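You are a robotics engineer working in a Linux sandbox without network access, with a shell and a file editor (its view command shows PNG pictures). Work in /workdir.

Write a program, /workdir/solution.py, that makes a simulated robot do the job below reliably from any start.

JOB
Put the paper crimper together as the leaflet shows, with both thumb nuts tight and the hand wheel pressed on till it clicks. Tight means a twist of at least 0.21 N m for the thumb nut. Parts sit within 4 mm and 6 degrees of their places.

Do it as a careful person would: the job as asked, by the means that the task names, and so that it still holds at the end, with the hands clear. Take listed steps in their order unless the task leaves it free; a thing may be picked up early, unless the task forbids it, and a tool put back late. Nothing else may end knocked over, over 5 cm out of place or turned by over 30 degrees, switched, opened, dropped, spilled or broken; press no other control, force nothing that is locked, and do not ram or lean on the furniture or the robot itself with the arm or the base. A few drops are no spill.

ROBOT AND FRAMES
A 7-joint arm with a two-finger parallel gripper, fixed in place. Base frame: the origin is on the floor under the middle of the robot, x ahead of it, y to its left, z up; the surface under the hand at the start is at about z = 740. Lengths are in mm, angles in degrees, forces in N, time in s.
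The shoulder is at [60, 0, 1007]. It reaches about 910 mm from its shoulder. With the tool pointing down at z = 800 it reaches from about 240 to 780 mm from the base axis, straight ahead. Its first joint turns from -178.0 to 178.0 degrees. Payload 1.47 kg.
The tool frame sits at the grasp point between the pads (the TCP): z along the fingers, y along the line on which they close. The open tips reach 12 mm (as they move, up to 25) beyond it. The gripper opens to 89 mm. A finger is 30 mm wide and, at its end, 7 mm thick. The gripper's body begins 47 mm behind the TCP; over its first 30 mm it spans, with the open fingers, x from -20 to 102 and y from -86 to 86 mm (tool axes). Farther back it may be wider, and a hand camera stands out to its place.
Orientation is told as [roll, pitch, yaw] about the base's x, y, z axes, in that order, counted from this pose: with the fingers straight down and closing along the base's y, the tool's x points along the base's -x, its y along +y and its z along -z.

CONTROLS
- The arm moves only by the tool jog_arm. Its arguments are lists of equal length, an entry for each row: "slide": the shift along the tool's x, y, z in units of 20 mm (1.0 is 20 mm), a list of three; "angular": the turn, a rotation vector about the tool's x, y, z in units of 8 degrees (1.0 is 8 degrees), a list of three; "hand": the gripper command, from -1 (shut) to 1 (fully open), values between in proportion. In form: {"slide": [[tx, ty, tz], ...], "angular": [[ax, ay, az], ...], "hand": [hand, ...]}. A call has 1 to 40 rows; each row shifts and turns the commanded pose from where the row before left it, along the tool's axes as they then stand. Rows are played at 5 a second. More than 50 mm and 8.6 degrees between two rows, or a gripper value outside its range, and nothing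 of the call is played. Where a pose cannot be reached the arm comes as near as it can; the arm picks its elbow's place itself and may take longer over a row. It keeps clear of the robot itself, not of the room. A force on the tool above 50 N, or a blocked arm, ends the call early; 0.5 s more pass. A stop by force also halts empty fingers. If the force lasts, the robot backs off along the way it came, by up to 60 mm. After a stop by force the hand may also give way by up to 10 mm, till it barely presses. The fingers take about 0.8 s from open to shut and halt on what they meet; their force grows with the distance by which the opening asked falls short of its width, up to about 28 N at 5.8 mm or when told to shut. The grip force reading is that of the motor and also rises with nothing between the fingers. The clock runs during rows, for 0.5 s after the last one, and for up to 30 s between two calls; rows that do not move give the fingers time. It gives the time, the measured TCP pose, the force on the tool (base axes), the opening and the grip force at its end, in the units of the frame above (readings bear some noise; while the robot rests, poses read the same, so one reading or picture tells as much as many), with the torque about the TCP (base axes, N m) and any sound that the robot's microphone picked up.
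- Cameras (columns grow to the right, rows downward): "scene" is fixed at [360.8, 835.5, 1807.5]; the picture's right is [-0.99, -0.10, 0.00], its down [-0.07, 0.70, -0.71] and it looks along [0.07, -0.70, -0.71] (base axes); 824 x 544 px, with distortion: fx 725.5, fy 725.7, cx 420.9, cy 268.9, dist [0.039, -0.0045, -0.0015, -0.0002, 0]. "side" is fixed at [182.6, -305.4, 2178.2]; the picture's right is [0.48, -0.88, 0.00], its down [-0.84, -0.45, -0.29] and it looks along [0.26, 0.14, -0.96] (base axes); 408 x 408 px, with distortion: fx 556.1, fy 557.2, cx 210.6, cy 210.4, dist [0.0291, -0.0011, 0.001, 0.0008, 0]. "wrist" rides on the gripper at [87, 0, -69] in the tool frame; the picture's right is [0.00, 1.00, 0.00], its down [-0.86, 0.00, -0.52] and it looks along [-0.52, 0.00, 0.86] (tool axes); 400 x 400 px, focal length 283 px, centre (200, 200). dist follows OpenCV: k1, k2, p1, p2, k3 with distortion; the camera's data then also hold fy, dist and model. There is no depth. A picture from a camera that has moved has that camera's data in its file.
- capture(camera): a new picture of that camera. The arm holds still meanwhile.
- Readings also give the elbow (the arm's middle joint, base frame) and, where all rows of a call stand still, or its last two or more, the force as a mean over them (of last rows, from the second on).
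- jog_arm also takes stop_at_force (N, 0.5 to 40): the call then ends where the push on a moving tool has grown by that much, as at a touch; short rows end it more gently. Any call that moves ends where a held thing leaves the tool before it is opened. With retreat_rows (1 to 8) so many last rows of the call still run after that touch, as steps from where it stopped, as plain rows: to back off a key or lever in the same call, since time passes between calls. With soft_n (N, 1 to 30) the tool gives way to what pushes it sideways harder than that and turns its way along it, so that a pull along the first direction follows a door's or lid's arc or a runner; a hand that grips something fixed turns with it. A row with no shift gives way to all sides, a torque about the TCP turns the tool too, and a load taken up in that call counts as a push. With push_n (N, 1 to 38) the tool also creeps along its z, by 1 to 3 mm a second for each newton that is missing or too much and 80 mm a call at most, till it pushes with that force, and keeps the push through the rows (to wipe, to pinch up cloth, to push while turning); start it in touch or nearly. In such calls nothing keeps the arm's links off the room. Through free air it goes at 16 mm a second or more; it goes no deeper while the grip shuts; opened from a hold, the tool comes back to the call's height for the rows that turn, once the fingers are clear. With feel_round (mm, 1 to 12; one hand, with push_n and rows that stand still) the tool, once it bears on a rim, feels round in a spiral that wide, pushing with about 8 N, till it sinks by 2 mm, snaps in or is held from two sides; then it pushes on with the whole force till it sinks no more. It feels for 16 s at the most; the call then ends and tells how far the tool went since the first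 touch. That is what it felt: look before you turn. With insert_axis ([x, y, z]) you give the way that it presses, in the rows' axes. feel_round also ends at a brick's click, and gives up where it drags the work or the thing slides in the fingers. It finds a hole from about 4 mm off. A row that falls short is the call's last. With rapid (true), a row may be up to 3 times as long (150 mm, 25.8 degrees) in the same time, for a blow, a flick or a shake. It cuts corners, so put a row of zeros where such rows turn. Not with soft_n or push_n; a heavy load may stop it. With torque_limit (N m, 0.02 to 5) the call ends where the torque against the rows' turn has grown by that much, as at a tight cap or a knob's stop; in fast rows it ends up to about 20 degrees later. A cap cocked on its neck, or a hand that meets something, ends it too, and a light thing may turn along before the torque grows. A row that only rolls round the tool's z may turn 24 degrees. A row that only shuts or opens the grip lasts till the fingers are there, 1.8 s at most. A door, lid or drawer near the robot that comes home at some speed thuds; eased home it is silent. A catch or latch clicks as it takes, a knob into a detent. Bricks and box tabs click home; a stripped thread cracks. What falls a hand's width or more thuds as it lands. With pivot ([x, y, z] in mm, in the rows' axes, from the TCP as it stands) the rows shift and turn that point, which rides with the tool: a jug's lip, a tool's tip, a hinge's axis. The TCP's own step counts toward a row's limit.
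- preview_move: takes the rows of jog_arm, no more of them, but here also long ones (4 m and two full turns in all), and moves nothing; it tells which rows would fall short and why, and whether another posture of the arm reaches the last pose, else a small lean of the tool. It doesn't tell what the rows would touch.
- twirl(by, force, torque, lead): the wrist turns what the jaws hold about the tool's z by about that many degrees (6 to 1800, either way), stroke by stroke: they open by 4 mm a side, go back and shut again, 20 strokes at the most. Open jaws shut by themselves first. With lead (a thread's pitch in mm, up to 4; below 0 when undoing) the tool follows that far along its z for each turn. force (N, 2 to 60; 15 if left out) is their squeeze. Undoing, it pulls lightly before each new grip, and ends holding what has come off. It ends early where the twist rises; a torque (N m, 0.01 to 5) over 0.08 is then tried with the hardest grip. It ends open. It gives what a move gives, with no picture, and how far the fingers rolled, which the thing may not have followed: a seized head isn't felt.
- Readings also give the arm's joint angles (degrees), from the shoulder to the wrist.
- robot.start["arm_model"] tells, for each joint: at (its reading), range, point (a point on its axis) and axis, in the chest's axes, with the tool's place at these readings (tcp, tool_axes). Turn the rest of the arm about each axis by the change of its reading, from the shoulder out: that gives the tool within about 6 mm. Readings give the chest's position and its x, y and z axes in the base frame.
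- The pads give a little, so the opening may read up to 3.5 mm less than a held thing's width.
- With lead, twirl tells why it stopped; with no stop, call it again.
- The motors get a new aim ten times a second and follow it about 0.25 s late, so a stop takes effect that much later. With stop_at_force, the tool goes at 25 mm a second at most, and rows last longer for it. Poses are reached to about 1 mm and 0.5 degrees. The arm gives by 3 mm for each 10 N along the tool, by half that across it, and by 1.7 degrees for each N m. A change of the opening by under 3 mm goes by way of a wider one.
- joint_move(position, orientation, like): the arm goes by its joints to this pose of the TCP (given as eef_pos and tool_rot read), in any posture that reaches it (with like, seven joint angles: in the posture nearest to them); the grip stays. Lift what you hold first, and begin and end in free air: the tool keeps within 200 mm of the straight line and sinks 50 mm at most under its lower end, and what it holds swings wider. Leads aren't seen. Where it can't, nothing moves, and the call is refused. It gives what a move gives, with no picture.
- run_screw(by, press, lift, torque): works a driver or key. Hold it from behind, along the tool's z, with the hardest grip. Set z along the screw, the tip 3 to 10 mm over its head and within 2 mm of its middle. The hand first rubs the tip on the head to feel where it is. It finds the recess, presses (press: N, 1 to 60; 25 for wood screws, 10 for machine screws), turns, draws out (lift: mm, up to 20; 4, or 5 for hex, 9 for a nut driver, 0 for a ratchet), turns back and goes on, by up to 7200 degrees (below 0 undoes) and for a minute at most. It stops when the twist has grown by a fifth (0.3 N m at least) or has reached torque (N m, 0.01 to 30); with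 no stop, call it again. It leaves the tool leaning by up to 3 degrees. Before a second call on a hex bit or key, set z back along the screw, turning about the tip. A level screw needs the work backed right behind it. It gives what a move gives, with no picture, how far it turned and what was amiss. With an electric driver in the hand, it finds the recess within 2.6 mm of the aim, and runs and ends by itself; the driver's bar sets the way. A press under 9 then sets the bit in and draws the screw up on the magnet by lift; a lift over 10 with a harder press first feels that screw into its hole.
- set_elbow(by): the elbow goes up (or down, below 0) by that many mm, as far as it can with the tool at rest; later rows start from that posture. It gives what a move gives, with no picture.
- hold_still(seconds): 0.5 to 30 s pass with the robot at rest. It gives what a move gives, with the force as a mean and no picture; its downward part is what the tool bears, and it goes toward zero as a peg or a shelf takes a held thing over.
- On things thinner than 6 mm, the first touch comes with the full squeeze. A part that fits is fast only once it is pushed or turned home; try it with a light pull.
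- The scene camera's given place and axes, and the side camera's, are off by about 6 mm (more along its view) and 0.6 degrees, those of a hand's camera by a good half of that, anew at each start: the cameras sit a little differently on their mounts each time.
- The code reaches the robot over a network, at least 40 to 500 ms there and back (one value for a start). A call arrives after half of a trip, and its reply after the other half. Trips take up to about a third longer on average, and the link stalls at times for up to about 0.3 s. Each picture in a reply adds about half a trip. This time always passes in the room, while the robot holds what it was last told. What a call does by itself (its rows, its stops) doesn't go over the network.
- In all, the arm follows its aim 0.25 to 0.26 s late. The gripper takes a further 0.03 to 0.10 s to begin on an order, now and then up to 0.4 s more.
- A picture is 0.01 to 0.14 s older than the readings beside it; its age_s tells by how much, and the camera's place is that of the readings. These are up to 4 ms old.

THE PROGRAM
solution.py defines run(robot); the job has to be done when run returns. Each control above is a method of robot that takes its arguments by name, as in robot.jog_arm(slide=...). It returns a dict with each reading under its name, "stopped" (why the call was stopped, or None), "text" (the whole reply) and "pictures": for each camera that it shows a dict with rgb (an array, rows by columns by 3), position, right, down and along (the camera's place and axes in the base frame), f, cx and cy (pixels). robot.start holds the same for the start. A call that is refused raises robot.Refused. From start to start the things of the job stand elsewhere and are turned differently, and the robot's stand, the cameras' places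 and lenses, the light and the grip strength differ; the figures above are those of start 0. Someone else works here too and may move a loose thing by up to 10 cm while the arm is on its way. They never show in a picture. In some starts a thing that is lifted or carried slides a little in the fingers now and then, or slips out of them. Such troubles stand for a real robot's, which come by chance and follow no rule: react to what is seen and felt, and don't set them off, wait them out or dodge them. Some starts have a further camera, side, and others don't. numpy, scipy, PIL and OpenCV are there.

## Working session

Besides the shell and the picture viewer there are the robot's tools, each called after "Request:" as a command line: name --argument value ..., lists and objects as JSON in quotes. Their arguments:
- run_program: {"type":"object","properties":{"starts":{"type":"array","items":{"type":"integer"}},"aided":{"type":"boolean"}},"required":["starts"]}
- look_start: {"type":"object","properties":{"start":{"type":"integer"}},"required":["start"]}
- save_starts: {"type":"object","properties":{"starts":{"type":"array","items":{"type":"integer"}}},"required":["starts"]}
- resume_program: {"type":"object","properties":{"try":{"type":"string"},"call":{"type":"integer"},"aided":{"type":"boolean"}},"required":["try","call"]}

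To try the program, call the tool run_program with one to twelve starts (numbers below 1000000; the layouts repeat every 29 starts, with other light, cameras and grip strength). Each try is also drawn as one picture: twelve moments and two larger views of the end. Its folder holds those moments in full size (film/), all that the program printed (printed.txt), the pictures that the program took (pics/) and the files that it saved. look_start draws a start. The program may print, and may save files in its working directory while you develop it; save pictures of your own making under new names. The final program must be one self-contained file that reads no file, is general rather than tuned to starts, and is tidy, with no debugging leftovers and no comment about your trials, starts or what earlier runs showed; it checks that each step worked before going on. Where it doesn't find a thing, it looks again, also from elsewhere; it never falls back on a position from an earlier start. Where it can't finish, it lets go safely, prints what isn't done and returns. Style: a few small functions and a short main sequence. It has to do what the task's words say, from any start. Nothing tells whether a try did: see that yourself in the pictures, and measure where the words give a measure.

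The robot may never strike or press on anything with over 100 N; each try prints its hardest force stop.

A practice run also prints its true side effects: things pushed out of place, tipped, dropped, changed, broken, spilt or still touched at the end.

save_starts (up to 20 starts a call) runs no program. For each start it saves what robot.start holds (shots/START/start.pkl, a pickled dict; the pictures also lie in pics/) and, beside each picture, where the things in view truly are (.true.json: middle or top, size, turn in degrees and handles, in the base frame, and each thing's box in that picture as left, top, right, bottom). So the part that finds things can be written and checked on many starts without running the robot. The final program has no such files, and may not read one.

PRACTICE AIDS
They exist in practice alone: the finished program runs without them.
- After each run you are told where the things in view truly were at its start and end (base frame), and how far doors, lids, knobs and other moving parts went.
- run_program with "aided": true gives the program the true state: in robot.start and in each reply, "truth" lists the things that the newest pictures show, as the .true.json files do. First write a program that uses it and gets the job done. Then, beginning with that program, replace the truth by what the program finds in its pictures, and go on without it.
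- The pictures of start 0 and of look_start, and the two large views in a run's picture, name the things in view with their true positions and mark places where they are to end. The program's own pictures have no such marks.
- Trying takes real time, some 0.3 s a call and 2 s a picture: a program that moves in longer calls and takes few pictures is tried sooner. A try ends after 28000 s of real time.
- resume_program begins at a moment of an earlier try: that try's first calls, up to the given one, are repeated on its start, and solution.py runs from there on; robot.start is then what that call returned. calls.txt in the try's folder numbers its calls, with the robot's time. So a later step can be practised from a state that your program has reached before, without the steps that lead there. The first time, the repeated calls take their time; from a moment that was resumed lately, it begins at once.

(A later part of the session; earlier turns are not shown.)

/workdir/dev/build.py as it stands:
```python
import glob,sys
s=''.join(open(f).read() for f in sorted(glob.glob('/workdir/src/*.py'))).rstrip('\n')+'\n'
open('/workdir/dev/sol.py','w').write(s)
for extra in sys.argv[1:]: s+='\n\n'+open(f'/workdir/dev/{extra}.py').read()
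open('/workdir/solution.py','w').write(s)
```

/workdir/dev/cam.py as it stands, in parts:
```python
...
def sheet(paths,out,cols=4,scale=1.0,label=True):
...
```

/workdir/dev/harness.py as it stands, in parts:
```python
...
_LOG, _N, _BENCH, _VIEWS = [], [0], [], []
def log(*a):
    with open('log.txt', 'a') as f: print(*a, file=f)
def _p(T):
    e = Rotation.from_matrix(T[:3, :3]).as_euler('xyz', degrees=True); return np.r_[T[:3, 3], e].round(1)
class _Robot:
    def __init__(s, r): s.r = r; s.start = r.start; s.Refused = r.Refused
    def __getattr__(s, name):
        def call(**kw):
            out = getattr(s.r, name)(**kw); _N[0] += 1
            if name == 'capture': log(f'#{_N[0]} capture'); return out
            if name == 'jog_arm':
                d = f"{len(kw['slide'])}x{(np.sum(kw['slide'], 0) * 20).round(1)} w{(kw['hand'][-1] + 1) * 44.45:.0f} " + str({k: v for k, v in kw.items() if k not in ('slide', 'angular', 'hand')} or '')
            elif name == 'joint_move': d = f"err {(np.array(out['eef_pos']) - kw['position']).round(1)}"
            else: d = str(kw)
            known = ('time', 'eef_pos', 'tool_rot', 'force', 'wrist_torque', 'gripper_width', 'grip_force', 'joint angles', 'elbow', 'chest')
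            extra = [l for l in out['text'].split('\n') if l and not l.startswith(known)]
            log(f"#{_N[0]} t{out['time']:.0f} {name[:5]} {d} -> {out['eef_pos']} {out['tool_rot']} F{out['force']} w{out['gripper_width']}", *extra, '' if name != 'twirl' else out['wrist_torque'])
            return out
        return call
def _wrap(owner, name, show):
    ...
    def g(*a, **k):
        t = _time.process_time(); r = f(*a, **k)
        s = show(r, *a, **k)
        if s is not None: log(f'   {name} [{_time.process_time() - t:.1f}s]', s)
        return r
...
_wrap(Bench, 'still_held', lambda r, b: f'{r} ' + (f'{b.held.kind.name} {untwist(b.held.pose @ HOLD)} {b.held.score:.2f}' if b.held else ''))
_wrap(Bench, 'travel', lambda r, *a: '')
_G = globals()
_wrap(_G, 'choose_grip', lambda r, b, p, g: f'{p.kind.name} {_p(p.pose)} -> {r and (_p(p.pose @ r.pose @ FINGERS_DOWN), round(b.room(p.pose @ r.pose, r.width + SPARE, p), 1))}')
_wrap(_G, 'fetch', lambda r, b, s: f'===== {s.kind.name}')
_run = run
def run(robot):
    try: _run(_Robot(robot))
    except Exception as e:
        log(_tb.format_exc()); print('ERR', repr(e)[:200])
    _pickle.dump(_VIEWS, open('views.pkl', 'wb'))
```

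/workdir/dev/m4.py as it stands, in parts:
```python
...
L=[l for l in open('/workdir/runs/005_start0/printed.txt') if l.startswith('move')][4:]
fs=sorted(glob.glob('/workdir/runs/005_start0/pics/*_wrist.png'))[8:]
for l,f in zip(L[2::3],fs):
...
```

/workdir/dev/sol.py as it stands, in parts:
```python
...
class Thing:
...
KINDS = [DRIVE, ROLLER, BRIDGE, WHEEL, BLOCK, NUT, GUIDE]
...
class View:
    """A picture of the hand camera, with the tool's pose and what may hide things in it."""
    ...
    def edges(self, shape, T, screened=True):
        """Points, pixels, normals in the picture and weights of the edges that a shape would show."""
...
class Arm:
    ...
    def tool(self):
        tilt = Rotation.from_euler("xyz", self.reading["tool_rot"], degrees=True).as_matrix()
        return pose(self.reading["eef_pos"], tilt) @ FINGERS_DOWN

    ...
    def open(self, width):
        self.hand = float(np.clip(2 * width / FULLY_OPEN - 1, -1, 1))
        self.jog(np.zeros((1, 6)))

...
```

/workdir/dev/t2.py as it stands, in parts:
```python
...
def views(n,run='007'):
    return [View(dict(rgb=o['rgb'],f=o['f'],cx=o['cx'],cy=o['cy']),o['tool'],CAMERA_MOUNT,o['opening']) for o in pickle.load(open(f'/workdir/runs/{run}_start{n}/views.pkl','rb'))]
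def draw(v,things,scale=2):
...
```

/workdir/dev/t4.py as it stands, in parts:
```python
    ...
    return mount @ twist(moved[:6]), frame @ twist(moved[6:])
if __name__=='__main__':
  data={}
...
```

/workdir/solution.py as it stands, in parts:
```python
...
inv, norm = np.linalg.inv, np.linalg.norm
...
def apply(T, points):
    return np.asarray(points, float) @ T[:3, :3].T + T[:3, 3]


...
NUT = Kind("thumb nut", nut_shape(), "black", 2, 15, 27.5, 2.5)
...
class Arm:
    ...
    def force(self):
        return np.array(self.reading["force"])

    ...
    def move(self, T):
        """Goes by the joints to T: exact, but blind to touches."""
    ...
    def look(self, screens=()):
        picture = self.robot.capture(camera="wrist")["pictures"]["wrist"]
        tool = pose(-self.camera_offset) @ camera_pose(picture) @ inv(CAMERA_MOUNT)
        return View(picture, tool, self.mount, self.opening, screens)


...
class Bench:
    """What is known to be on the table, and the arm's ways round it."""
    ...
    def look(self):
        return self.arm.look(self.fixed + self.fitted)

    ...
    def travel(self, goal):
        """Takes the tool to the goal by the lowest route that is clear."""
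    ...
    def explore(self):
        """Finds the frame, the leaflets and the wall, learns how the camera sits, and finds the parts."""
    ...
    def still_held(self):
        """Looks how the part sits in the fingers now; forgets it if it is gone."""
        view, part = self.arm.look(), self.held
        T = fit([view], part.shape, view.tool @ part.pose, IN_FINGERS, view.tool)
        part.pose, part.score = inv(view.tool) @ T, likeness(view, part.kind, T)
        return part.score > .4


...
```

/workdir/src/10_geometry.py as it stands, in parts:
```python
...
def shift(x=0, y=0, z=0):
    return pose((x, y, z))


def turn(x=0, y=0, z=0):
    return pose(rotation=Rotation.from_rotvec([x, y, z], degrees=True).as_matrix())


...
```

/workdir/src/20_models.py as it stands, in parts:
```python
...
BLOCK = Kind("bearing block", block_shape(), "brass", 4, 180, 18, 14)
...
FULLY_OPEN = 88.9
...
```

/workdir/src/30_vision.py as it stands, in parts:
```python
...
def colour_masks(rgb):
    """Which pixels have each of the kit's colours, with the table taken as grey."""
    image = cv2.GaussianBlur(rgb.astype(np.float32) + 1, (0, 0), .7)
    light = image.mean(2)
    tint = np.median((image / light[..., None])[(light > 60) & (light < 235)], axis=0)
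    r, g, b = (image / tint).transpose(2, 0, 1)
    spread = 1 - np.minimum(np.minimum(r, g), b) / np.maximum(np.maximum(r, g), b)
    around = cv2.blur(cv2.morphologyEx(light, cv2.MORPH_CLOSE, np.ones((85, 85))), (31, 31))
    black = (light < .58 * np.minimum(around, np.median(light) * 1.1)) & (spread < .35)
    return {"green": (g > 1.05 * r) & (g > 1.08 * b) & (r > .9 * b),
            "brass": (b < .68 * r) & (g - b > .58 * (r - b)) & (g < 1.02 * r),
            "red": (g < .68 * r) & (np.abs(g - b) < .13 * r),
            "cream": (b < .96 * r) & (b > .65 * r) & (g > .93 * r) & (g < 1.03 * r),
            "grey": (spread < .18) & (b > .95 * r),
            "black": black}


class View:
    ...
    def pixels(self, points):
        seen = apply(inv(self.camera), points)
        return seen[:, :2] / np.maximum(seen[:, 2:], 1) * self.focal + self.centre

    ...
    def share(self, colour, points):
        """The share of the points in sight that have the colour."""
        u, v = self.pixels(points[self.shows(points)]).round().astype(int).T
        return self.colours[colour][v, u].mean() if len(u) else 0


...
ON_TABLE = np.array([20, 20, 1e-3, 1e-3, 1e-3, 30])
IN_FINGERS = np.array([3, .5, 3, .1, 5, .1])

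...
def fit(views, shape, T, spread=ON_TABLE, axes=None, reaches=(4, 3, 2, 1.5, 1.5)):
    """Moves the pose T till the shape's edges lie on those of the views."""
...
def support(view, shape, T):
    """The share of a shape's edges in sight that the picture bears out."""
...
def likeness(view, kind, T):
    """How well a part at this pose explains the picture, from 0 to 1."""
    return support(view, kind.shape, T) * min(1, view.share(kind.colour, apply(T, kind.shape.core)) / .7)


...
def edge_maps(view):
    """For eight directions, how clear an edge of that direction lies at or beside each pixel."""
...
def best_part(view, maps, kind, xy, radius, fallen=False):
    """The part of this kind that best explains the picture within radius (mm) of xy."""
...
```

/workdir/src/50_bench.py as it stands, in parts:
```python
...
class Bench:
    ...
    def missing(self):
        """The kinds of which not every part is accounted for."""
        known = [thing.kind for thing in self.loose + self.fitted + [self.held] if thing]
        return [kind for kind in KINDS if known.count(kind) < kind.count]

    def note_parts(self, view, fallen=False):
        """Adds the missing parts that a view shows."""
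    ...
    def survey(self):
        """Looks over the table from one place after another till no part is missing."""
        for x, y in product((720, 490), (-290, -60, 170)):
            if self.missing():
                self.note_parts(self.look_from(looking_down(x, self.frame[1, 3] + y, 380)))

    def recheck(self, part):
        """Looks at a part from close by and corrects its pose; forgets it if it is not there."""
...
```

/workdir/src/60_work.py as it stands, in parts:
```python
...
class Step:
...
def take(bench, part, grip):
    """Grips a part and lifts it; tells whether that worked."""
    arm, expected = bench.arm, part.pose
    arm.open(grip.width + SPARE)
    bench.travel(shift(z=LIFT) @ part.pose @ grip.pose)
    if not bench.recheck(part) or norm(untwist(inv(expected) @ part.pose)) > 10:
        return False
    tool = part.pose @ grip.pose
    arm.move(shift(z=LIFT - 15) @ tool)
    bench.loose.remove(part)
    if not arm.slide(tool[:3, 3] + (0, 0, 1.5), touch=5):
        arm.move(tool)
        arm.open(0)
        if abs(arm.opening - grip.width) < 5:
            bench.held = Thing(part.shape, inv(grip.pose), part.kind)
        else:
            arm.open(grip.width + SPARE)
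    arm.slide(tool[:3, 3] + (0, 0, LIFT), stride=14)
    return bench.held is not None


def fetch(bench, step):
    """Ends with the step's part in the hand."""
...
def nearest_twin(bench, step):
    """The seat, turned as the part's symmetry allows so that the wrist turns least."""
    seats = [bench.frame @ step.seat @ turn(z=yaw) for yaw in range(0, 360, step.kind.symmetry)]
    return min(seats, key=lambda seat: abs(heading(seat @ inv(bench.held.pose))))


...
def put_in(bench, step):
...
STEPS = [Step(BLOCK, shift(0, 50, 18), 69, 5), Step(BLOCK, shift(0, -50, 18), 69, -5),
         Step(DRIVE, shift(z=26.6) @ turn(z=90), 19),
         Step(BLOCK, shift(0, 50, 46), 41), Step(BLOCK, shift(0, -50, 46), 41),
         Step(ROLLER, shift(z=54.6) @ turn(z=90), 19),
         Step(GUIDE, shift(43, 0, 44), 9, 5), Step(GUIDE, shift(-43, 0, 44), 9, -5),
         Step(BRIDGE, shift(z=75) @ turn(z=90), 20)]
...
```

View /workdir/v/a.png

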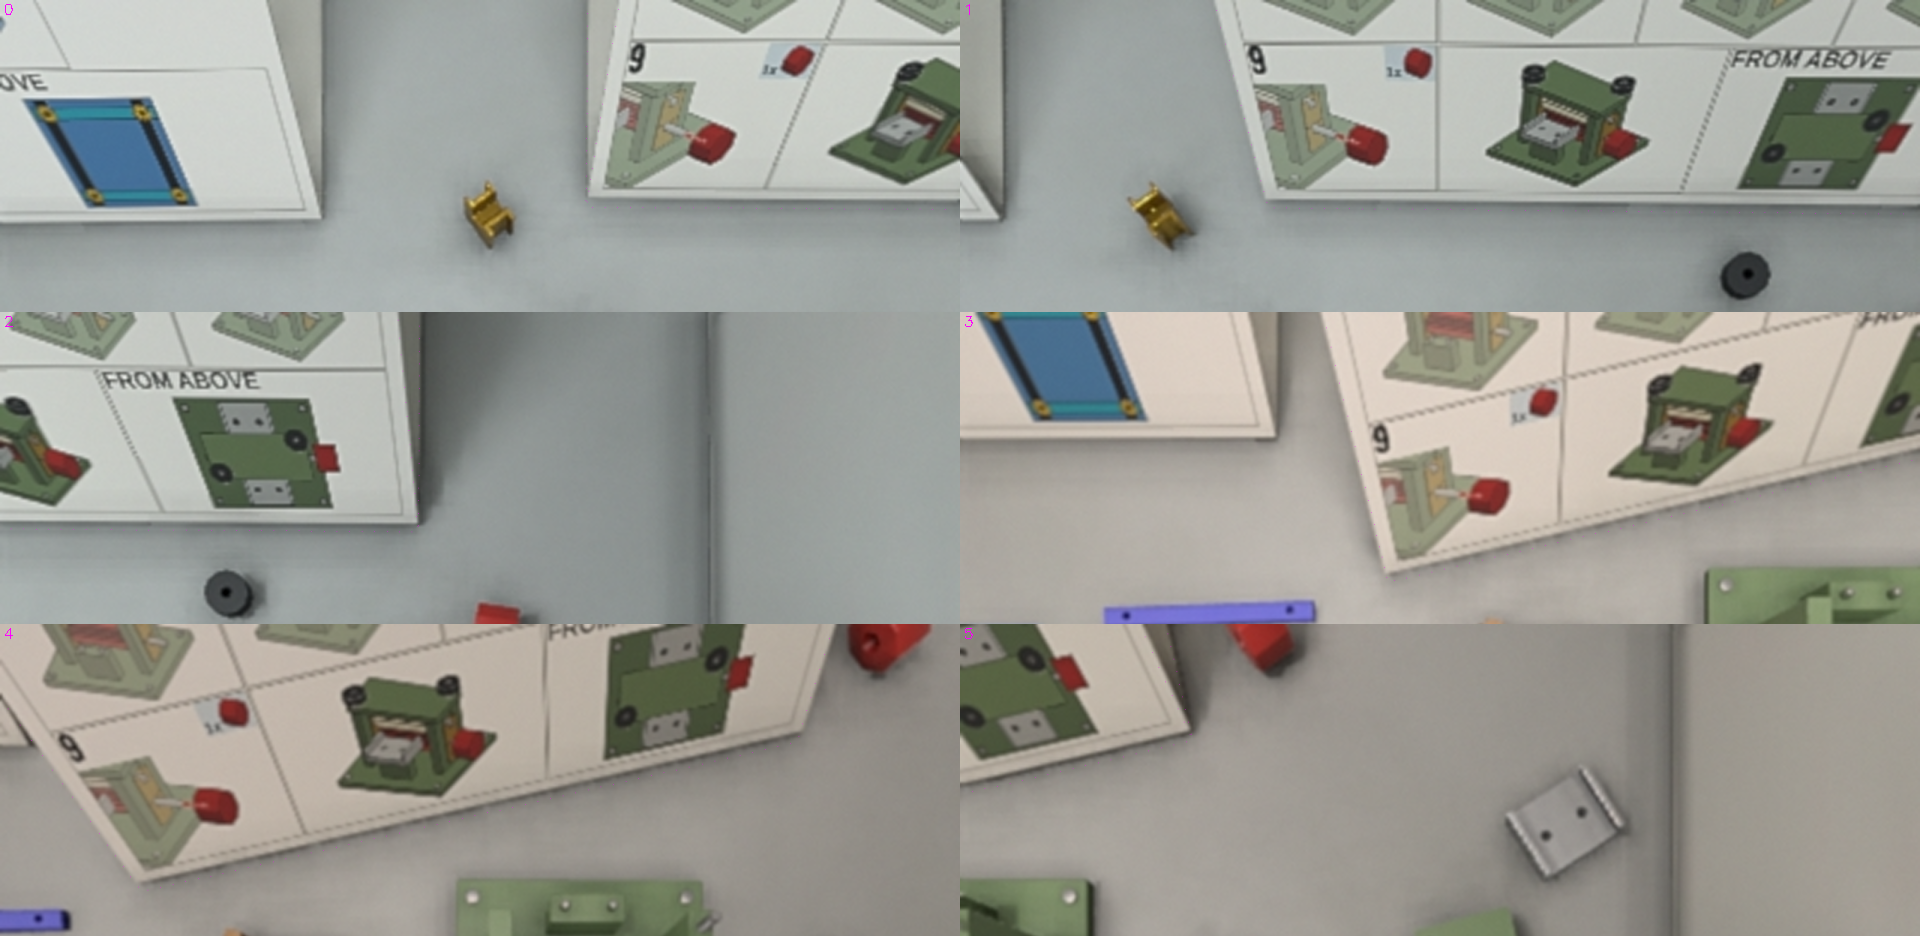

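```bash
cd /workdir/dev; cat > rv.py <<'E'
import pickle,glob,sys
from sol import *
import cam
np.set_printoptions(suppress=True,precision=2,linewidth=200,legacy='1.25')
K={k.name:k for k in KINDS}
def load(run):
    """views of a harness run, by call number"""
    d=glob.glob(f'/workdir/runs/{run}')[0]; V=pickle.load(open(d+'/views.pkl','rb'))
    f=sorted(glob.glob(d+'/pics/*_wrist.png'),key=lambda s:int(s.split('/')[-1].split('_')[0]))[-len(V):]; out={}
    for o,p in zip(V,f):
        c=cam.load(p); v=View(c,o['tool'],o['mount'],o['opening']); v.o=o; out[o['n']]=v
    return out
def things(v):
    o=v.o; T=[Thing(K[n].shape,P,K[n]) for n,P in o['fitted']+o['loose'] if n]
    if o['held']: T.append(Thing(K[o['held'][0]].shape,v.tool@o['held'][1],K[o['held'][0]]))
    return T
def draw(v,T=(),scale=2,crop=None):
    im=cv2.resize(v.rgb,None,fx=scale,fy=scale,interpolation=cv2.INTER_CUBIC)
    for t in T:
        try: _,uv,_,_=v.edges(t.shape,t.pose)
        except ValueError: continue
        for p in uv: cv2.circle(im,tuple(np.round(((p+.5)*scale-.5)).astype(int)),0 if scale<3 else 1,(255,0,255),-1)
    if crop: im=im[int(crop[1]*scale):int(crop[3]*scale),int(crop[0]*scale):int(crop[2]*scale)]
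    return im
if __name__=='__main__':
    V=load(sys.argv[1]); ns=[int(a) for a in sys.argv[2].split(',')]; scale=float(sys.argv[3]) if len(sys.argv)>3 else 1
    crop=[int(a) for a in sys.argv[4].split(',')] if len(sys.argv)>4 and sys.argv[4]!='-' else None
    ims=[]
    for n in ns:
        im=draw(V[n],things(V[n]) if len(sys.argv)>5 else (),scale,crop).copy(); cv2.putText(im,str(n),(3,14),0,.5,(255,0,255),1); ims.append(im)
    cam.sheet(ims,'/workdir/v/a.png',max(1,min(len(ims),1700//ims[0].shape[1])),1,False)
E
python rv.py 008_start3 19,27,30,35,48,51,195,198 2 100,140,300,360
```

```text
(no output)
```

View /workdir/v/a.png

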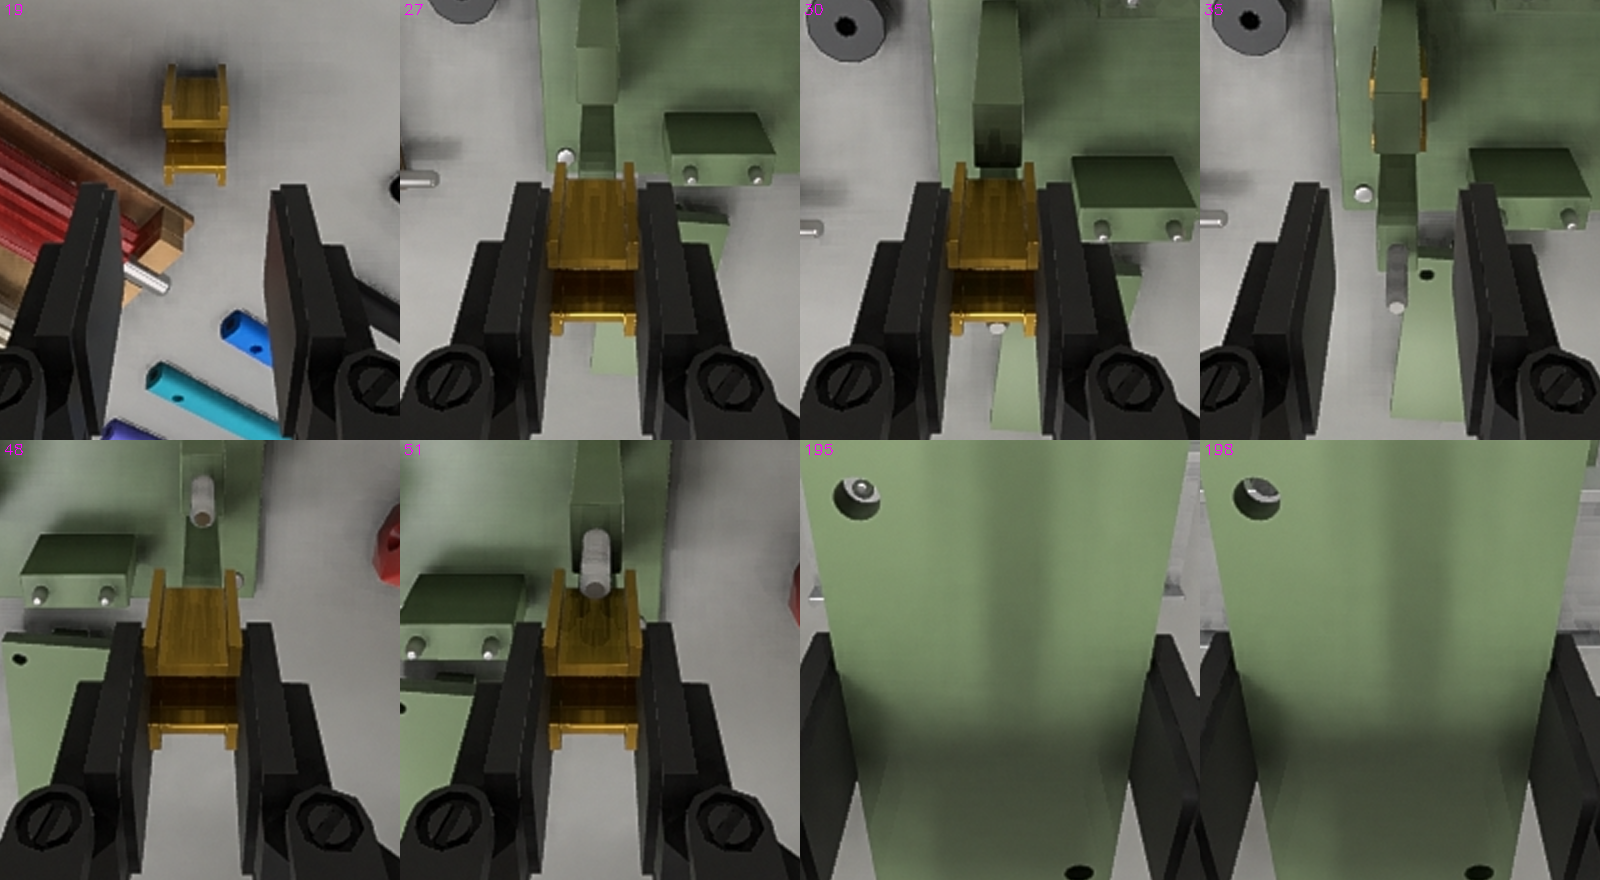

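```bash
cd /workdir/dev; python - <<'E'
from rv import *
V=load('008_start3'); ims=[]
for n in (19,27,48):
    v=V[n]; T=things(v)
    if n==19: T=[Thing(BLOCK.shape,fit([v],BLOCK.shape,shift(496.1,74.8,740)@turn(z=39.3)))]
    else: T=T[-1:]
    v.screens=[]
    ims.append(draw(v,T,8,(165,160,235,260) if n==19 else (160,195,230,320)))
cam.sheet(ims,'../v/a.png',3,1,False)
E
```

```text
(no output)
```

View /workdir/v/a.png

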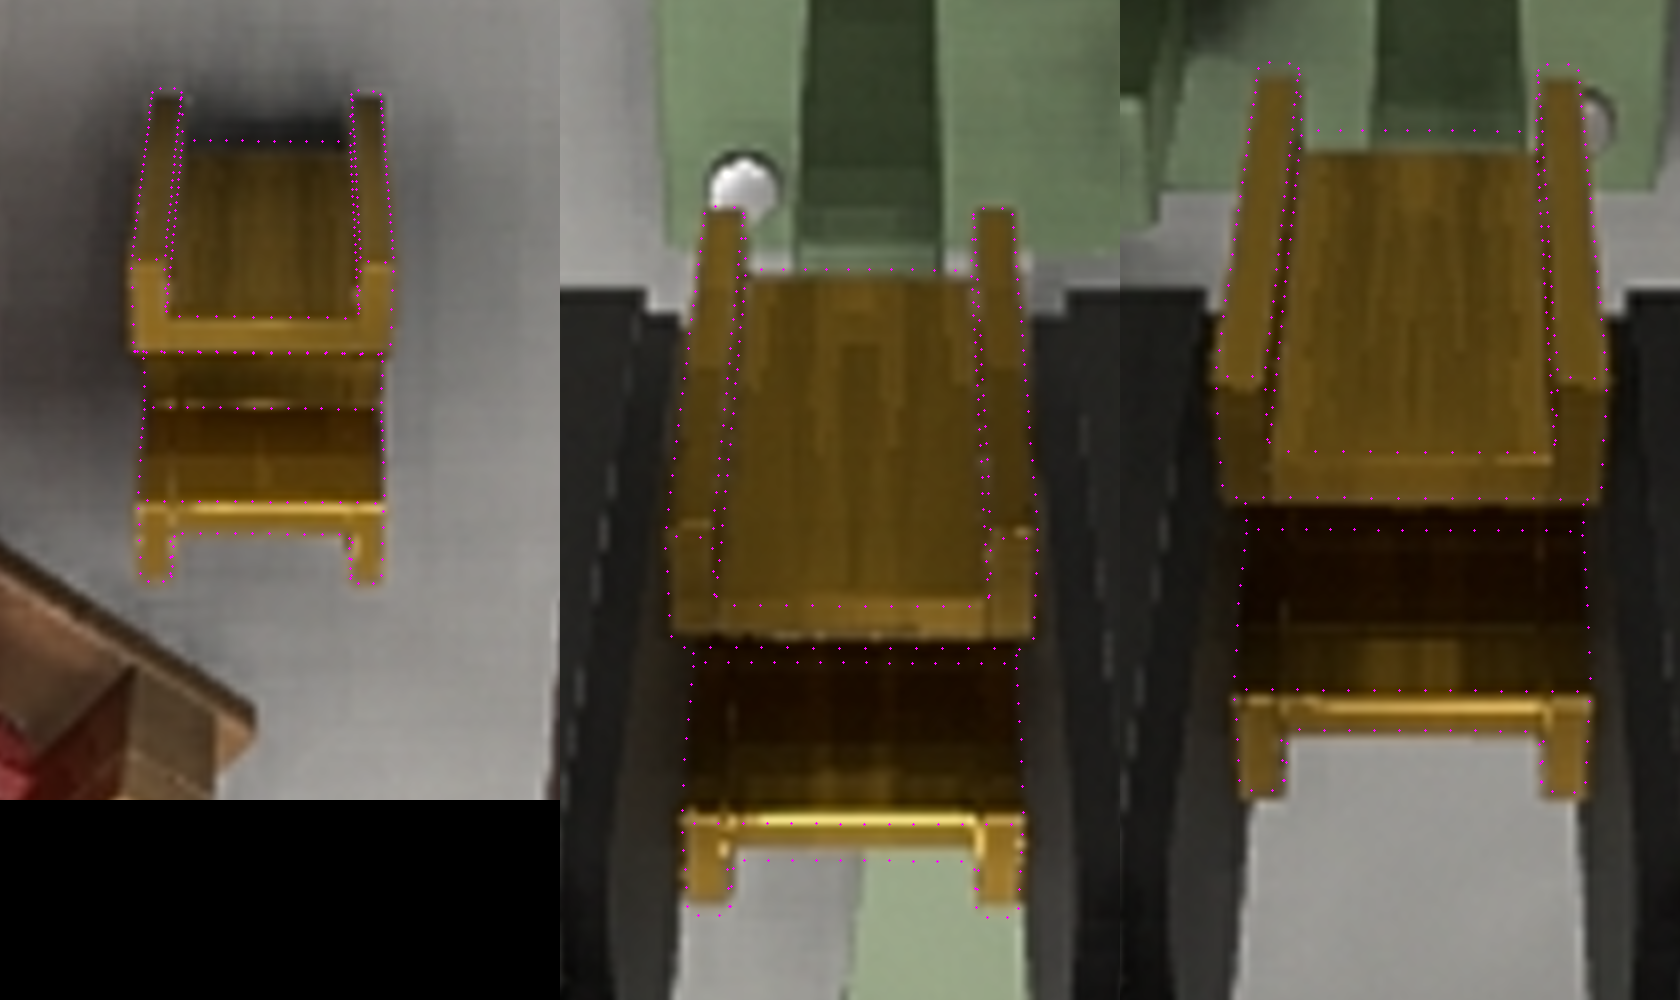

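```bash
cd /workdir; python - <<'E'
s=open('dev/harness.py').read()
s=s.replace("out = getattr(s.r, name)(**kw); _N[0] += 1","_snap(); out = getattr(s.r, name)(**kw); _N[0] += 1")
s=s.replace("class _Robot:","""_STATES = {}
def _snap():
    if _BENCH:
        b = _BENCH[0]; L = lambda T: None if T is None else T.tolist()
        nm = lambda t: t.kind.name if t.kind else next(k for k in ('FRAME', 'WALL', 'LEAFLET', 'ROLLER_REST') if globals()[k] is t.shape)
        _STATES[_N[0]] = dict(mount=L(b.arm.mount), frame=L(b.frame), wall=b.wall and float(b.wall), hand=b.arm.hand, aim=L(b.arm.aim), offset=L(b.arm.camera_offset),
            held=b.held and (nm(b.held), L(b.held.pose)), **{k: [(nm(t), L(t.pose)) for t in getattr(b, k)] for k in ('fixed', 'loose', 'fitted')})
def restore(robot):
    s = _STATE; robot.start = dict(robot.start); robot.start.setdefault('arm_model', _MODEL); robot.start['chest position'] = _CHEST
    robot.start['pictures'] = {'wrist': dict(position=[0, 0, 0], right=[1, 0, 0], down=[0, 1, 0], along=[0, 0, 1])}
    if 'eef_pos' not in robot.start: robot.start.update(robot.hold_still(seconds=.5), pictures=robot.start['pictures'])
    b = Bench(robot); K = {k.name: k for k in KINDS}; A = np.array
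    mk = lambda n, T: Thing(K[n].shape, A(T), K[n]) if n in K else Thing(globals()[n], A(T))
    b.arm.mount, b.frame, b.wall, b.arm.hand, b.arm.aim, b.arm.camera_offset = A(s['mount']), A(s['frame']), s['wall'], s['hand'], A(s['aim']), A(s['offset'])
    b.held = s['held'] and mk(*s['held'])
    for k in ('fixed', 'loose', 'fitted'): setattr(b, k, [mk(*t) for t in s[k]])
    return b
class _Robot:""")
s=s.replace("    _pickle.dump(_VIEWS, open('views.pkl', 'wb'))","    _snap(); _pickle.dump(_VIEWS, open('views.pkl', 'wb')); _pickle.dump((_STATES, robot.start.get('arm_model'), robot.start.get('chest position')), open('states.pkl', 'wb'))")
s=s.replace("_run = run\n","_run = globals().get('experiment', run)\n")
s=s.replace("""extra = [l for l in out['text'].split('\\n') if l and not l.startswith(known)]""","""extra = [l.split('; the commanded')[0] for l in out['text'].split('\\n') if l and not l.startswith(known + ('joints allow', 'mean force'))]""")
s=s.replace("_wrap(Bench, 'travel', lambda r, *a: '')\n","")
s=s.replace("if name == 'capture': log(f'#{_N[0]} capture'); return out","if name == 'capture': return out")
s=s.replace("log(f'   {name} [{_time.process_time() - t:.1f}s]', s)","log(f'   @{_N[0]} {name}', s)")
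open('dev/harness.py','w').write(s)
E
cat > dev/resume.py <<'E'
"""resume.py RUN CALL EXPERIMENT: builds solution.py = sol + experiment + harness + state"""
import sys,pickle,subprocess
run,n,exp=sys.argv[1],int(sys.argv[2]),sys.argv[3]
subprocess.run(['python','/workdir/dev/build.py',exp,'harness'])
S,model,chest=pickle.load(open(f'/workdir/runs/{run}/states.pkl','rb'))
open('/workdir/solution.py','a').write(f'\n_STATE={S[n]!r}\n_MODEL={model!r}\n_CHEST={chest!r}\n_N[0]={n}\n')
E
python - <<'E'
s=open('/workdir/src/30_vision.py').read()
s=s.replace("IN_FINGERS = np.array([3, .5, 3, .1, 5, .1])","IN_FINGERS = np.array([3, .5, 1e-3, 1e-3, 1e-3, 1e-3])")
open('/workdir/src/30_vision.py','w').write(s)
s=open('/workdir/src/60_work.py').read()
s=s.replace("""    seats = [bench.frame @ step.seat @ turn(z=yaw) for yaw in range(0, 360, step.kind.symmetry)]
""","""    seats = [bench.frame @ step.seat @ turn(z=yaw) for yaw in range(0, 360, step.kind.symmetry)]
""")
s=s.replace("""            bench.held = Thing(part.shape, inv(grip.pose), part.kind)""","""            error = apply(inv(tool), arm.tool[:3, 3])
            bench.held = Thing(part.shape, shift(-error[0], 0, -error[2]) @ inv(grip.pose), part.kind)""")
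open('/workdir/src/60_work.py','w').write(s)
E
cat > dev/e1.py <<'E'
def experiment(robot):
    bench = Bench(robot); arm = bench.arm
    bench.explore()
    for step in STEPS:
        fetch(bench, step)
        put_in(bench, step)
    step = Step(NUT, shift(21, -50, 95), 12)
    fetch(bench, step)
    seat = nearest_twin(bench, step)
    bench.travel(shift(z=25) @ seat @ inv(bench.held.pose))
    bench.still_held()
    goal = seat @ inv(bench.held.pose)
    log('goal', _p(goal))
    for z in (18, 14, 12, 11, 10, 9, 8):
        arm.move(shift(z=z) @ goal)
        if arm.force[2] > 6: break
    bench.look()
    for k in range(6):
        arm.reading = robot.twirl(by=360, force=15, torque=.25, lead=1.5)
        bench.look()
E
python dev/build.py e1 harness
```

```text
(no output)
```

Request:
run_program --starts '[3]'

```text
start 3: the program ran to its end; ended at 275 s after 200 calls; force stops 0; side effects: none; picture: runs/009_start3/film.png
truly, at the start (base frame, mm): bearing block middle [496.0, 74.0, 754.0], turned 129.0 degrees; bearing block middle [700.0, -42.0, 754.0], turned 101.0 degrees; bearing block middle [733.0, -115.0, 754.0], turned 9.0 degrees; bearing block middle [731.0, 143.0, 754.0], turned -51.0 degrees; drive roller middle [553.0, 35.0, 761.0], turned -180.0 degrees; top roller middle [617.0, 45.0, 761.0], turned -180.0 degrees; paper guide middle [646.0, -378.0, 748.0], turned -92.0 degrees; paper guide middle [468.0, -478.0, 748.0], turned 97.0 degrees; bridge plate middle [468.0, -139.0, 750.0], turned -5.0 degrees; thumb nut middle [682.0, -279.0, 747.0], turned -13.0 degrees; thumb nut middle [640.0, -57.0, 747.0], turned -139.0 degrees; hand wheel middle [581.0, -304.0, 758.0], turned 70.0 degrees
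truly, at the end (base frame, mm): bearing block middle [439.0, 106.0, 754.0], turned 145.0 degrees; bearing block middle [619.0, -110.0, 772.0], turned 90.0 degrees; bearing block middle [619.0, -210.0, 772.0], turned 90.0 degrees; bearing block middle [619.0, -110.0, 800.0], turned 90.0 degrees; drive roller middle [618.0, -170.0, 780.0], turned -180.0 degrees; top roller middle [617.0, 45.0, 761.0], turned 180.0 degrees; paper guide middle [646.0, -378.0, 748.0], turned -92.0 degrees; paper guide middle [468.0, -478.0, 748.0], turned 97.0 degrees; bridge plate middle [468.0, -139.0, 750.0], turned -5.0 degrees; thumb nut middle [682.0, -279.0, 747.0], turned -13.0 degrees; thumb nut middle [640.0, -57.0, 747.0], turned -139.0 degrees; hand wheel middle [581.0, -304.0, 758.0], turned 70.0 degrees; roller rest middle [584.0, 45.0, 751.0], turned -90.0 degrees; black straw middle [473.0, 213.0, 745.0], turned -91.0 degrees; black straw middle [520.0, 221.0, 745.0], turned -88.0 degrees; blue straw middle [567.0, 215.0, 745.0], turned -91.0 degrees
ERR Unfinished('no bearing block could be picked up')
```

```bash
cd /workdir; d=$(ls -d runs/*_start3 | tail -1); echo $d; grep "still_held\|stopped\|=====" $d/log.txt | cut -c1-150 | head -42; tail -22 $d/log.txt | cut -c1-420
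```

```text
runs/009_start3
   @33 fetch ===== bearing block
   @36 still_held True bearing block [-5.49  0.14 38.7  -0.    0.    0.  ] 0.63
   @39 still_held True bearing block [-5.49  0.1  38.7  -0.    0.    0.  ] 0.64
   @53 fetch ===== bearing block
   @56 still_held True bearing block [   4.59    0.02   39.2     0.     -0.   -180.  ] 0.75
   @59 still_held True bearing block [   4.59    0.04   39.2    -0.     -0.   -180.  ] 0.74
#61 t95 jog_a 17x[-0.   0.  67.5] w0 {'stop_at_force': 6} -> [613.0, -209.5, 801.0] [0.1, 0.2, 179.9] F[-2.2, 0.7, 2.4] w18.7 stopped in row 17: the f
   @74 fetch ===== drive roller
   @77 still_held True drive roller [  -0.04    0.06   30.52   -0.     -0.   -180.  ] 0.63
   @80 still_held True drive roller [  -0.01    0.07   30.52   -0.     -0.   -180.  ] 0.59
   @94 fetch ===== bearing block
   @96 still_held True bearing block [  -0.62    0.07   39.2     0.     -0.   -180.  ] 0.69
   @99 still_held True bearing block [  -0.62    0.03   39.2     0.     -0.   -180.  ] 0.68
#193 t268 joint err [-0.  -0.   0.7] -> [681.4, 10.4, 1016.7] [-0.1, 31.1, 179.9] F[0.4, -0.4, -0.2] w26.7 
   @194 note_parts nut[640 -57]0.81 roller[617  46]0.80 plate[ 468 -139]0.88 wheel[ 581 -304]0.77 nut[ 682 -279]0.71 guide[ 646 -377]0.91 guide[ 468 -477]0.86 MISSING ['bearing block']
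#195 t271 joint err [-0.  -0.3 -0.3] -> [451.4, -449.9, 1015.7] [-0.1, 31.1, 180.0] F[-0.6, 0.0, 0.1] w26.7 
   @196 note_parts nut[640 -57]0.81 roller[617  46]0.80 plate[ 468 -139]0.88 wheel[ 581 -304]0.77 nut[ 682 -279]0.71 guide[ 646 -377]0.91 guide[ 468 -477]0.86 MISSING ['bearing block']
#197 t273 joint err [-0.3  0.4 -0.5] -> [451.1, -219.2, 1015.5] [0.2, 31.2, 179.9] F[0.2, 0.3, -0.3] w26.7 
   @198 note_parts nut[640 -57]0.81 roller[617  46]0.80 plate[ 468 -139]0.88 wheel[ 581 -304]0.77 nut[ 682 -279]0.71 guide[ 646 -377]0.91 guide[ 468 -477]0.86 MISSING ['bearing block']
#199 t275 joint err [-0.4  0.1  0.3] -> [451.0, 10.5, 1016.3] [0.1, 31.2, -180.0] F[-0.2, 0.2, -0.4] w26.7 
   @200 note_parts nut[640 -57]0.81 roller[617  46]0.80 plate[ 468 -139]0.88 wheel[ 581 -304]0.77 nut[ 682 -279]0.71 guide[ 646 -377]0.91 guide[ 468 -477]0.86 MISSING ['bearing block']
Traceback (most recent call last):
  File "solution.py", line 1007, in run
    try: _run(_Robot(robot))
         ~~~~^^^^^^^^^^^^^^^
  File "solution.py", line 925, in experiment
    fetch(bench, step)
    ~~~~~^^^^^^^^^^^^^
  File "solution.py", line 986, in g
    t = _time.process_time(); r = f(*a, **k)
                                  ~^^^^^^^^^
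  File "solution.py", line 867, in fetch
    raise Unfinished(f"no {step.kind.name} could be picked up")
<run_path>.Unfinished: no bearing block could be picked up
```

```bash
cd /workdir/dev; grep "recheck\|choose" ../runs/009_start3/log.txt | head -4 | cut -c1-200; python rv.py 009_start3 19,21,23,200 1
```

```text
   @16 choose_grip bearing block [495.9  74.4 740.    0.    0.   39.6] -> (array([492. ,  71.2, 779. ,   0. ,   0. ,  39.6]), 16.0)
   @19 recheck True bearing block [496.3  74.5 740.    0.   -0.   39.2]
   @25 choose_grip bearing block [700.5 -41.7 740.   -0.   -0.   11.6] -> (array([ 705.4,  -40.7,  779. ,    0. ,    0. , -168.4]), 14.2)
   @28 recheck True bearing block [700.3 -41.8 740.   -0.    0.   11.4]Traceback (most recent call last):
  File "/workdir/dev/rv.py", line 30, in <module>
    im=draw(V[n],things(V[n]) if len(sys.argv)>5 else (),scale,crop).copy(); cv2.putText(im,str(n),(3,14),0,.5,(255,0,255),1); ims.append(im)
            ~^^^
KeyError: 21
```

View /workdir/v/a.png

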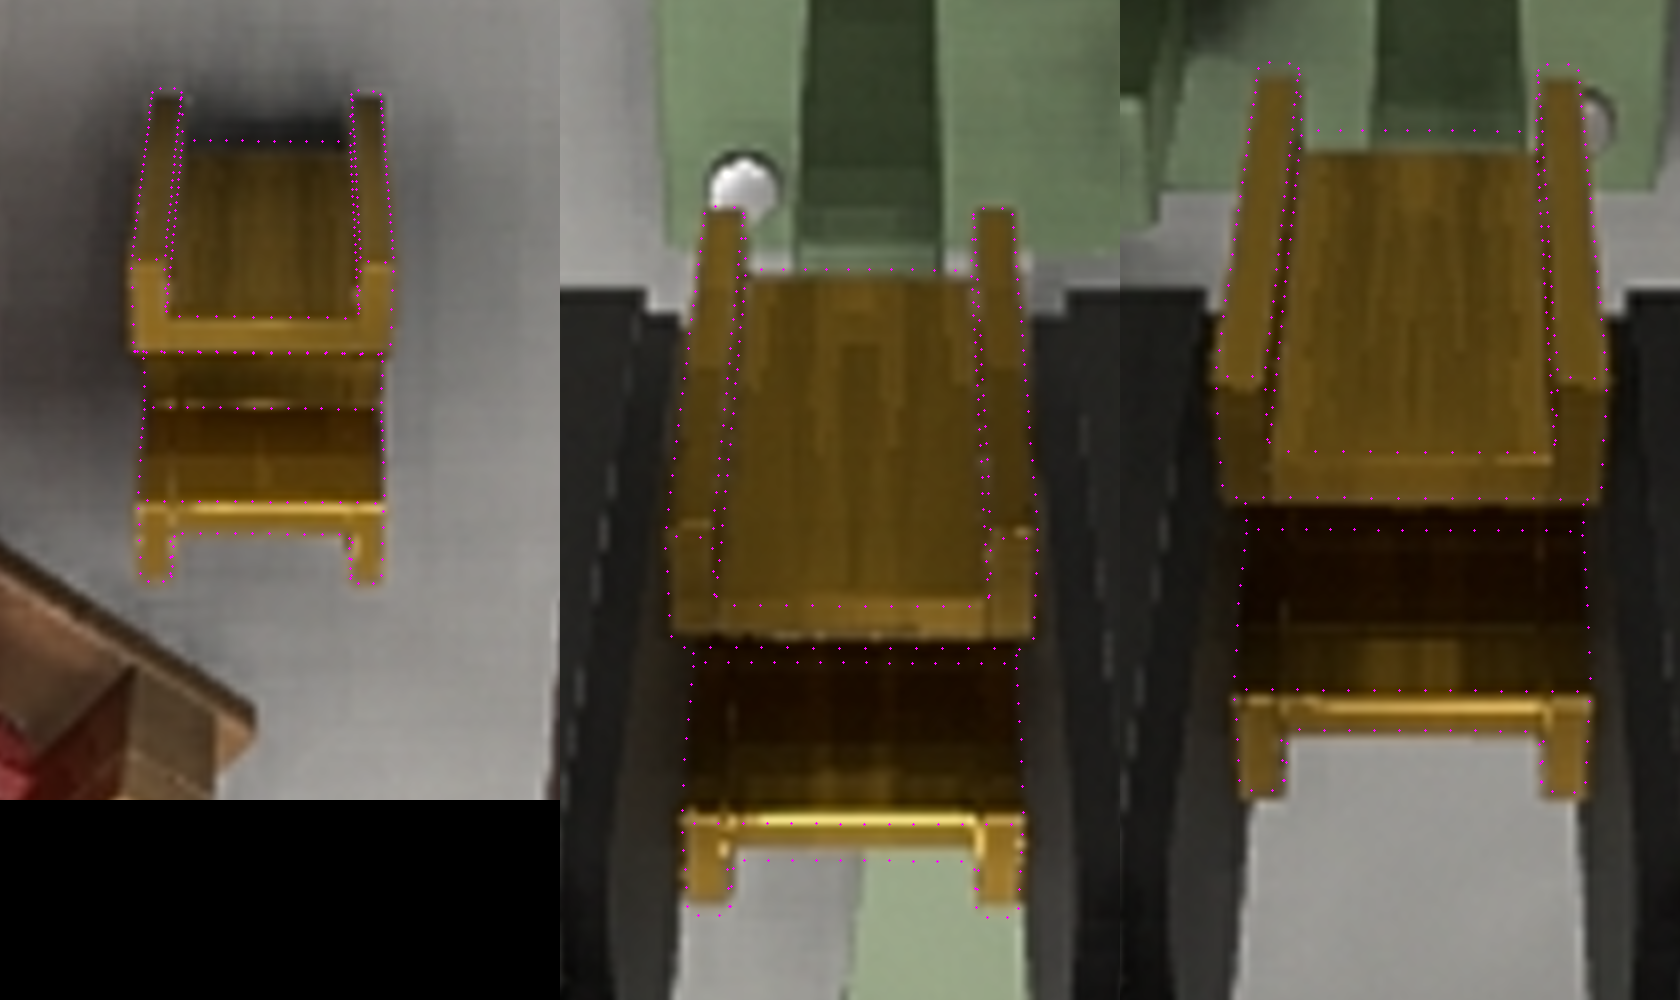

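```bash
cd /workdir/dev; sed -i 's/    for n in ns:/    for n in ns:\n        n=min(V,key=lambda k:abs(k-n))/' rv.py; grep -A8 "@19 recheck" ../runs/009_start3/log.txt | cut -c1-200; python rv.py 009_start3 19,200,198,194 1; python - <<'E'
from rv import *
V=load('009_start3'); v=V[200]
print(v.pixels([[439,106,754]]))
E
```

```text
   @19 recheck True bearing block [496.3  74.5 740.    0.   -0.   39.2]
#20 t39 joint err [-0.1 -0.7  0. ] -> [492.3, 70.6, 819.0] [0.2, 0.0, 39.2] F[0.8, 0.5, 0.4] w32.2 
#21 t42 jog_a 10x[ 0.  -0.  38.5] w32 {'stop_at_force': 5} -> [492.1, 71.2, 781.3] [0.2, 0.0, 39.2] F[0.2, -0.5, 0.7] w32.2 
#22 t43 joint err [-0.5  0.1  0.5] -> [491.9, 71.4, 779.5] [0.2, 0.0, 39.2] F[0.1, -0.4, 0.2] w32.2 
#23 t44 jog_a 1x[0. 0. 0.] w0  -> [491.9, 71.3, 779.5] [0.2, 0.0, 39.2] F[0.5, -0.2, -0.2] w0.0 
#24 t45 jog_a 1x[0. 0. 0.] w32  -> [491.9, 71.3, 779.5] [0.2, 0.0, 39.2] F[0.1, -0.3, -0.2] w31.8 
#25 t46 jog_a 4x[ -0.   0. -55.] w32  -> [491.8, 70.8, 834.3] [0.2, 0.0, 39.2] F[0.2, 0.5, 1.2] w31.8 
   @25 choose_grip bearing block [700.5 -41.7 740.   -0.   -0.   11.6] -> (array([ 705.4,  -40.7,  779. ,    0. ,    0. , -168.4]), 14.2)
#26 t47 jog_a 1x[0. 0. 0.] w32  -> [492.1, 70.9, 834.3] [0.2, 0.0, 39.2] F[0.0, -0.2, -0.4] w31.8 
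[[125.45 238.75]]
```

View /workdir/v/a.png

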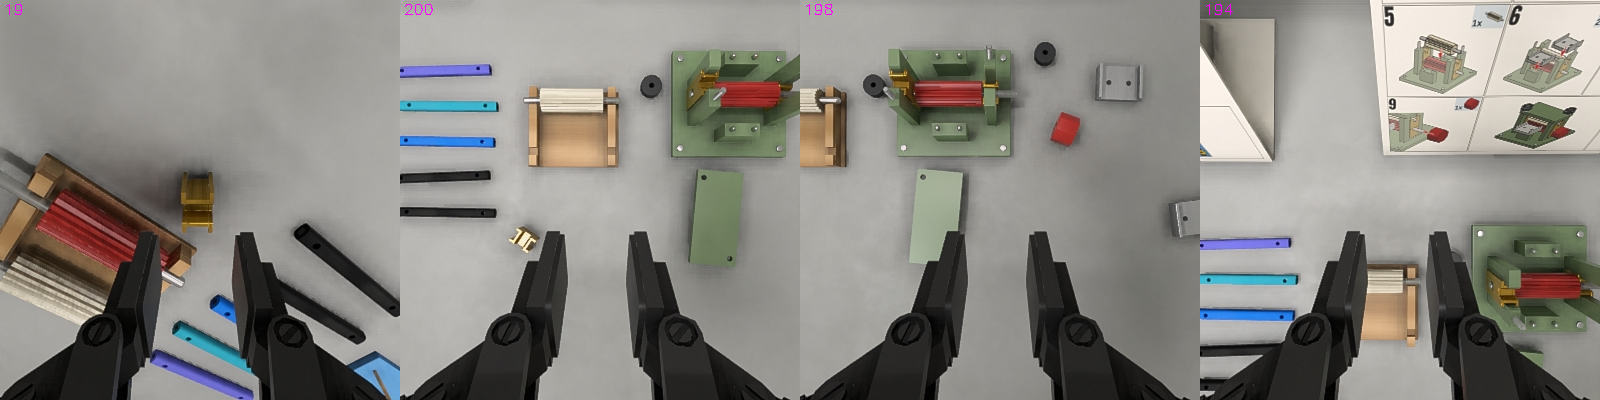

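```bash
cd /workdir/dev; python - <<'E'
from rv import *
V=load('009_start3'); v=V[200]
p=best_part(v,edge_maps(v),BLOCK,np.array([439,106.]),10); print(p.middle,p.score,support(v,p.shape,p.pose),v.share('brass',apply(p.pose,p.shape.core)))
u,w=v.pixels(apply(p.pose,p.shape.core)).round().astype(int).T
print(v.rgb[w,u][::8].tolist(), np.median(v.rgb.reshape(-1,3),axis=0))
E
```

```text
[439.26 106.74 754.  ] 0.417269705919094 0.8540824233812341 0.341991341991342
[[99, 83, 55], [82, 63, 39], [103, 83, 48], [255, 244, 202], [255, 244, 203], [255, 236, 203], [229, 211, 172], [130, 112, 84], [121, 104, 78], [254, 240, 196], [119, 102, 65], [156, 135, 100], [203, 182, 140], [253, 241, 208], [247, 238, 211], [251, 239, 215], [255, 243, 216], [254, 239, 200], [249, 237, 203], [254, 238, 201], [250, 239, 207], [99, 82, 53], [126, 108, 60], [93, 67, 16], [86, 55, 4], [85, 54, 1], [88, 61, 14], [136, 112, 54], [125, 99, 45]] [164. 162. 157.]
```

```bash
cd /workdir; python - <<'E'
s=open('src/30_vision.py').read()
s=s.replace('"brass": (b < .68 * r) & (g - b > .58 * (r - b))','"brass": (b < .86 * r) & (g - b > .58 * (r - b))').replace('apply(T, kind.shape.core)) / .7)','apply(T, kind.shape.core)) / .5)')
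open('src/30_vision.py','w').write(s)
s=open('src/50_bench.py').read()
s=s.replace('''            if self.missing():
                self.note_parts(''','''            if self.missing():
                if self.arm.hand < 1:
                    self.arm.open(FULLY_OPEN)
                self.note_parts(''')
open('src/50_bench.py','w').write(s)
E
python dev/build.py e1 harness
```

```text
(no output)
```

Request:
run_program --starts '[3]'

```text
start 3: the program ran to its end; ended at 430 s after 226 calls; force stops 0; side effects: none; picture: runs/010_start3/film.png
truly, at the start (base frame, mm): bearing block middle [496.0, 74.0, 754.0], turned 129.0 degrees; bearing block middle [700.0, -42.0, 754.0], turned 101.0 degrees; bearing block middle [733.0, -115.0, 754.0], turned 9.0 degrees; bearing block middle [731.0, 143.0, 754.0], turned -51.0 degrees; drive roller middle [553.0, 35.0, 761.0], turned -180.0 degrees; top roller middle [617.0, 45.0, 761.0], turned -180.0 degrees; paper guide middle [646.0, -378.0, 748.0], turned -92.0 degrees; paper guide middle [468.0, -478.0, 748.0], turned 97.0 degrees; bridge plate middle [468.0, -139.0, 750.0], turned -5.0 degrees; thumb nut middle [682.0, -279.0, 747.0], turned -13.0 degrees; thumb nut middle [640.0, -57.0, 747.0], turned -139.0 degrees; hand wheel middle [581.0, -304.0, 758.0], turned 70.0 degrees
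truly, at the end (base frame, mm): bearing block middle [619.0, -109.0, 772.0], turned -90.0 degrees; bearing block middle [619.0, -209.0, 772.0], turned 90.0 degrees; bearing block middle [618.0, -110.0, 800.0], turned 90.0 degrees; bearing block middle [618.0, -209.0, 800.0], turned 90.0 degrees; drive roller middle [618.0, -169.0, 780.0], turned 180.0 degrees; top roller middle [619.0, -160.0, 808.0], turned 0.0 degrees; paper guide middle [576.0, -160.0, 792.0], turned -90.0 degrees; paper guide middle [661.0, -160.0, 792.0], turned 90.0 degrees; bridge plate middle [618.0, -160.0, 825.0], turned -90.0 degrees; thumb nut middle [682.0, -279.0, 747.0], turned -13.0 degrees; thumb nut middle [639.0, -210.0, 843.0], turned 111.0 degrees; hand wheel middle [581.0, -304.0, 758.0], turned 70.0 degrees; leaflet middle [878.0, -177.0, 873.0], turned -89.0 degrees; roller rest middle [585.0, 45.0, 751.0], turned -90.0 degrees; teal straw middle [614.0, 211.0, 745.0], turned -90.0 degrees; blue straw middle [567.0, 215.0, 745.0], turned -91.0 degrees
```

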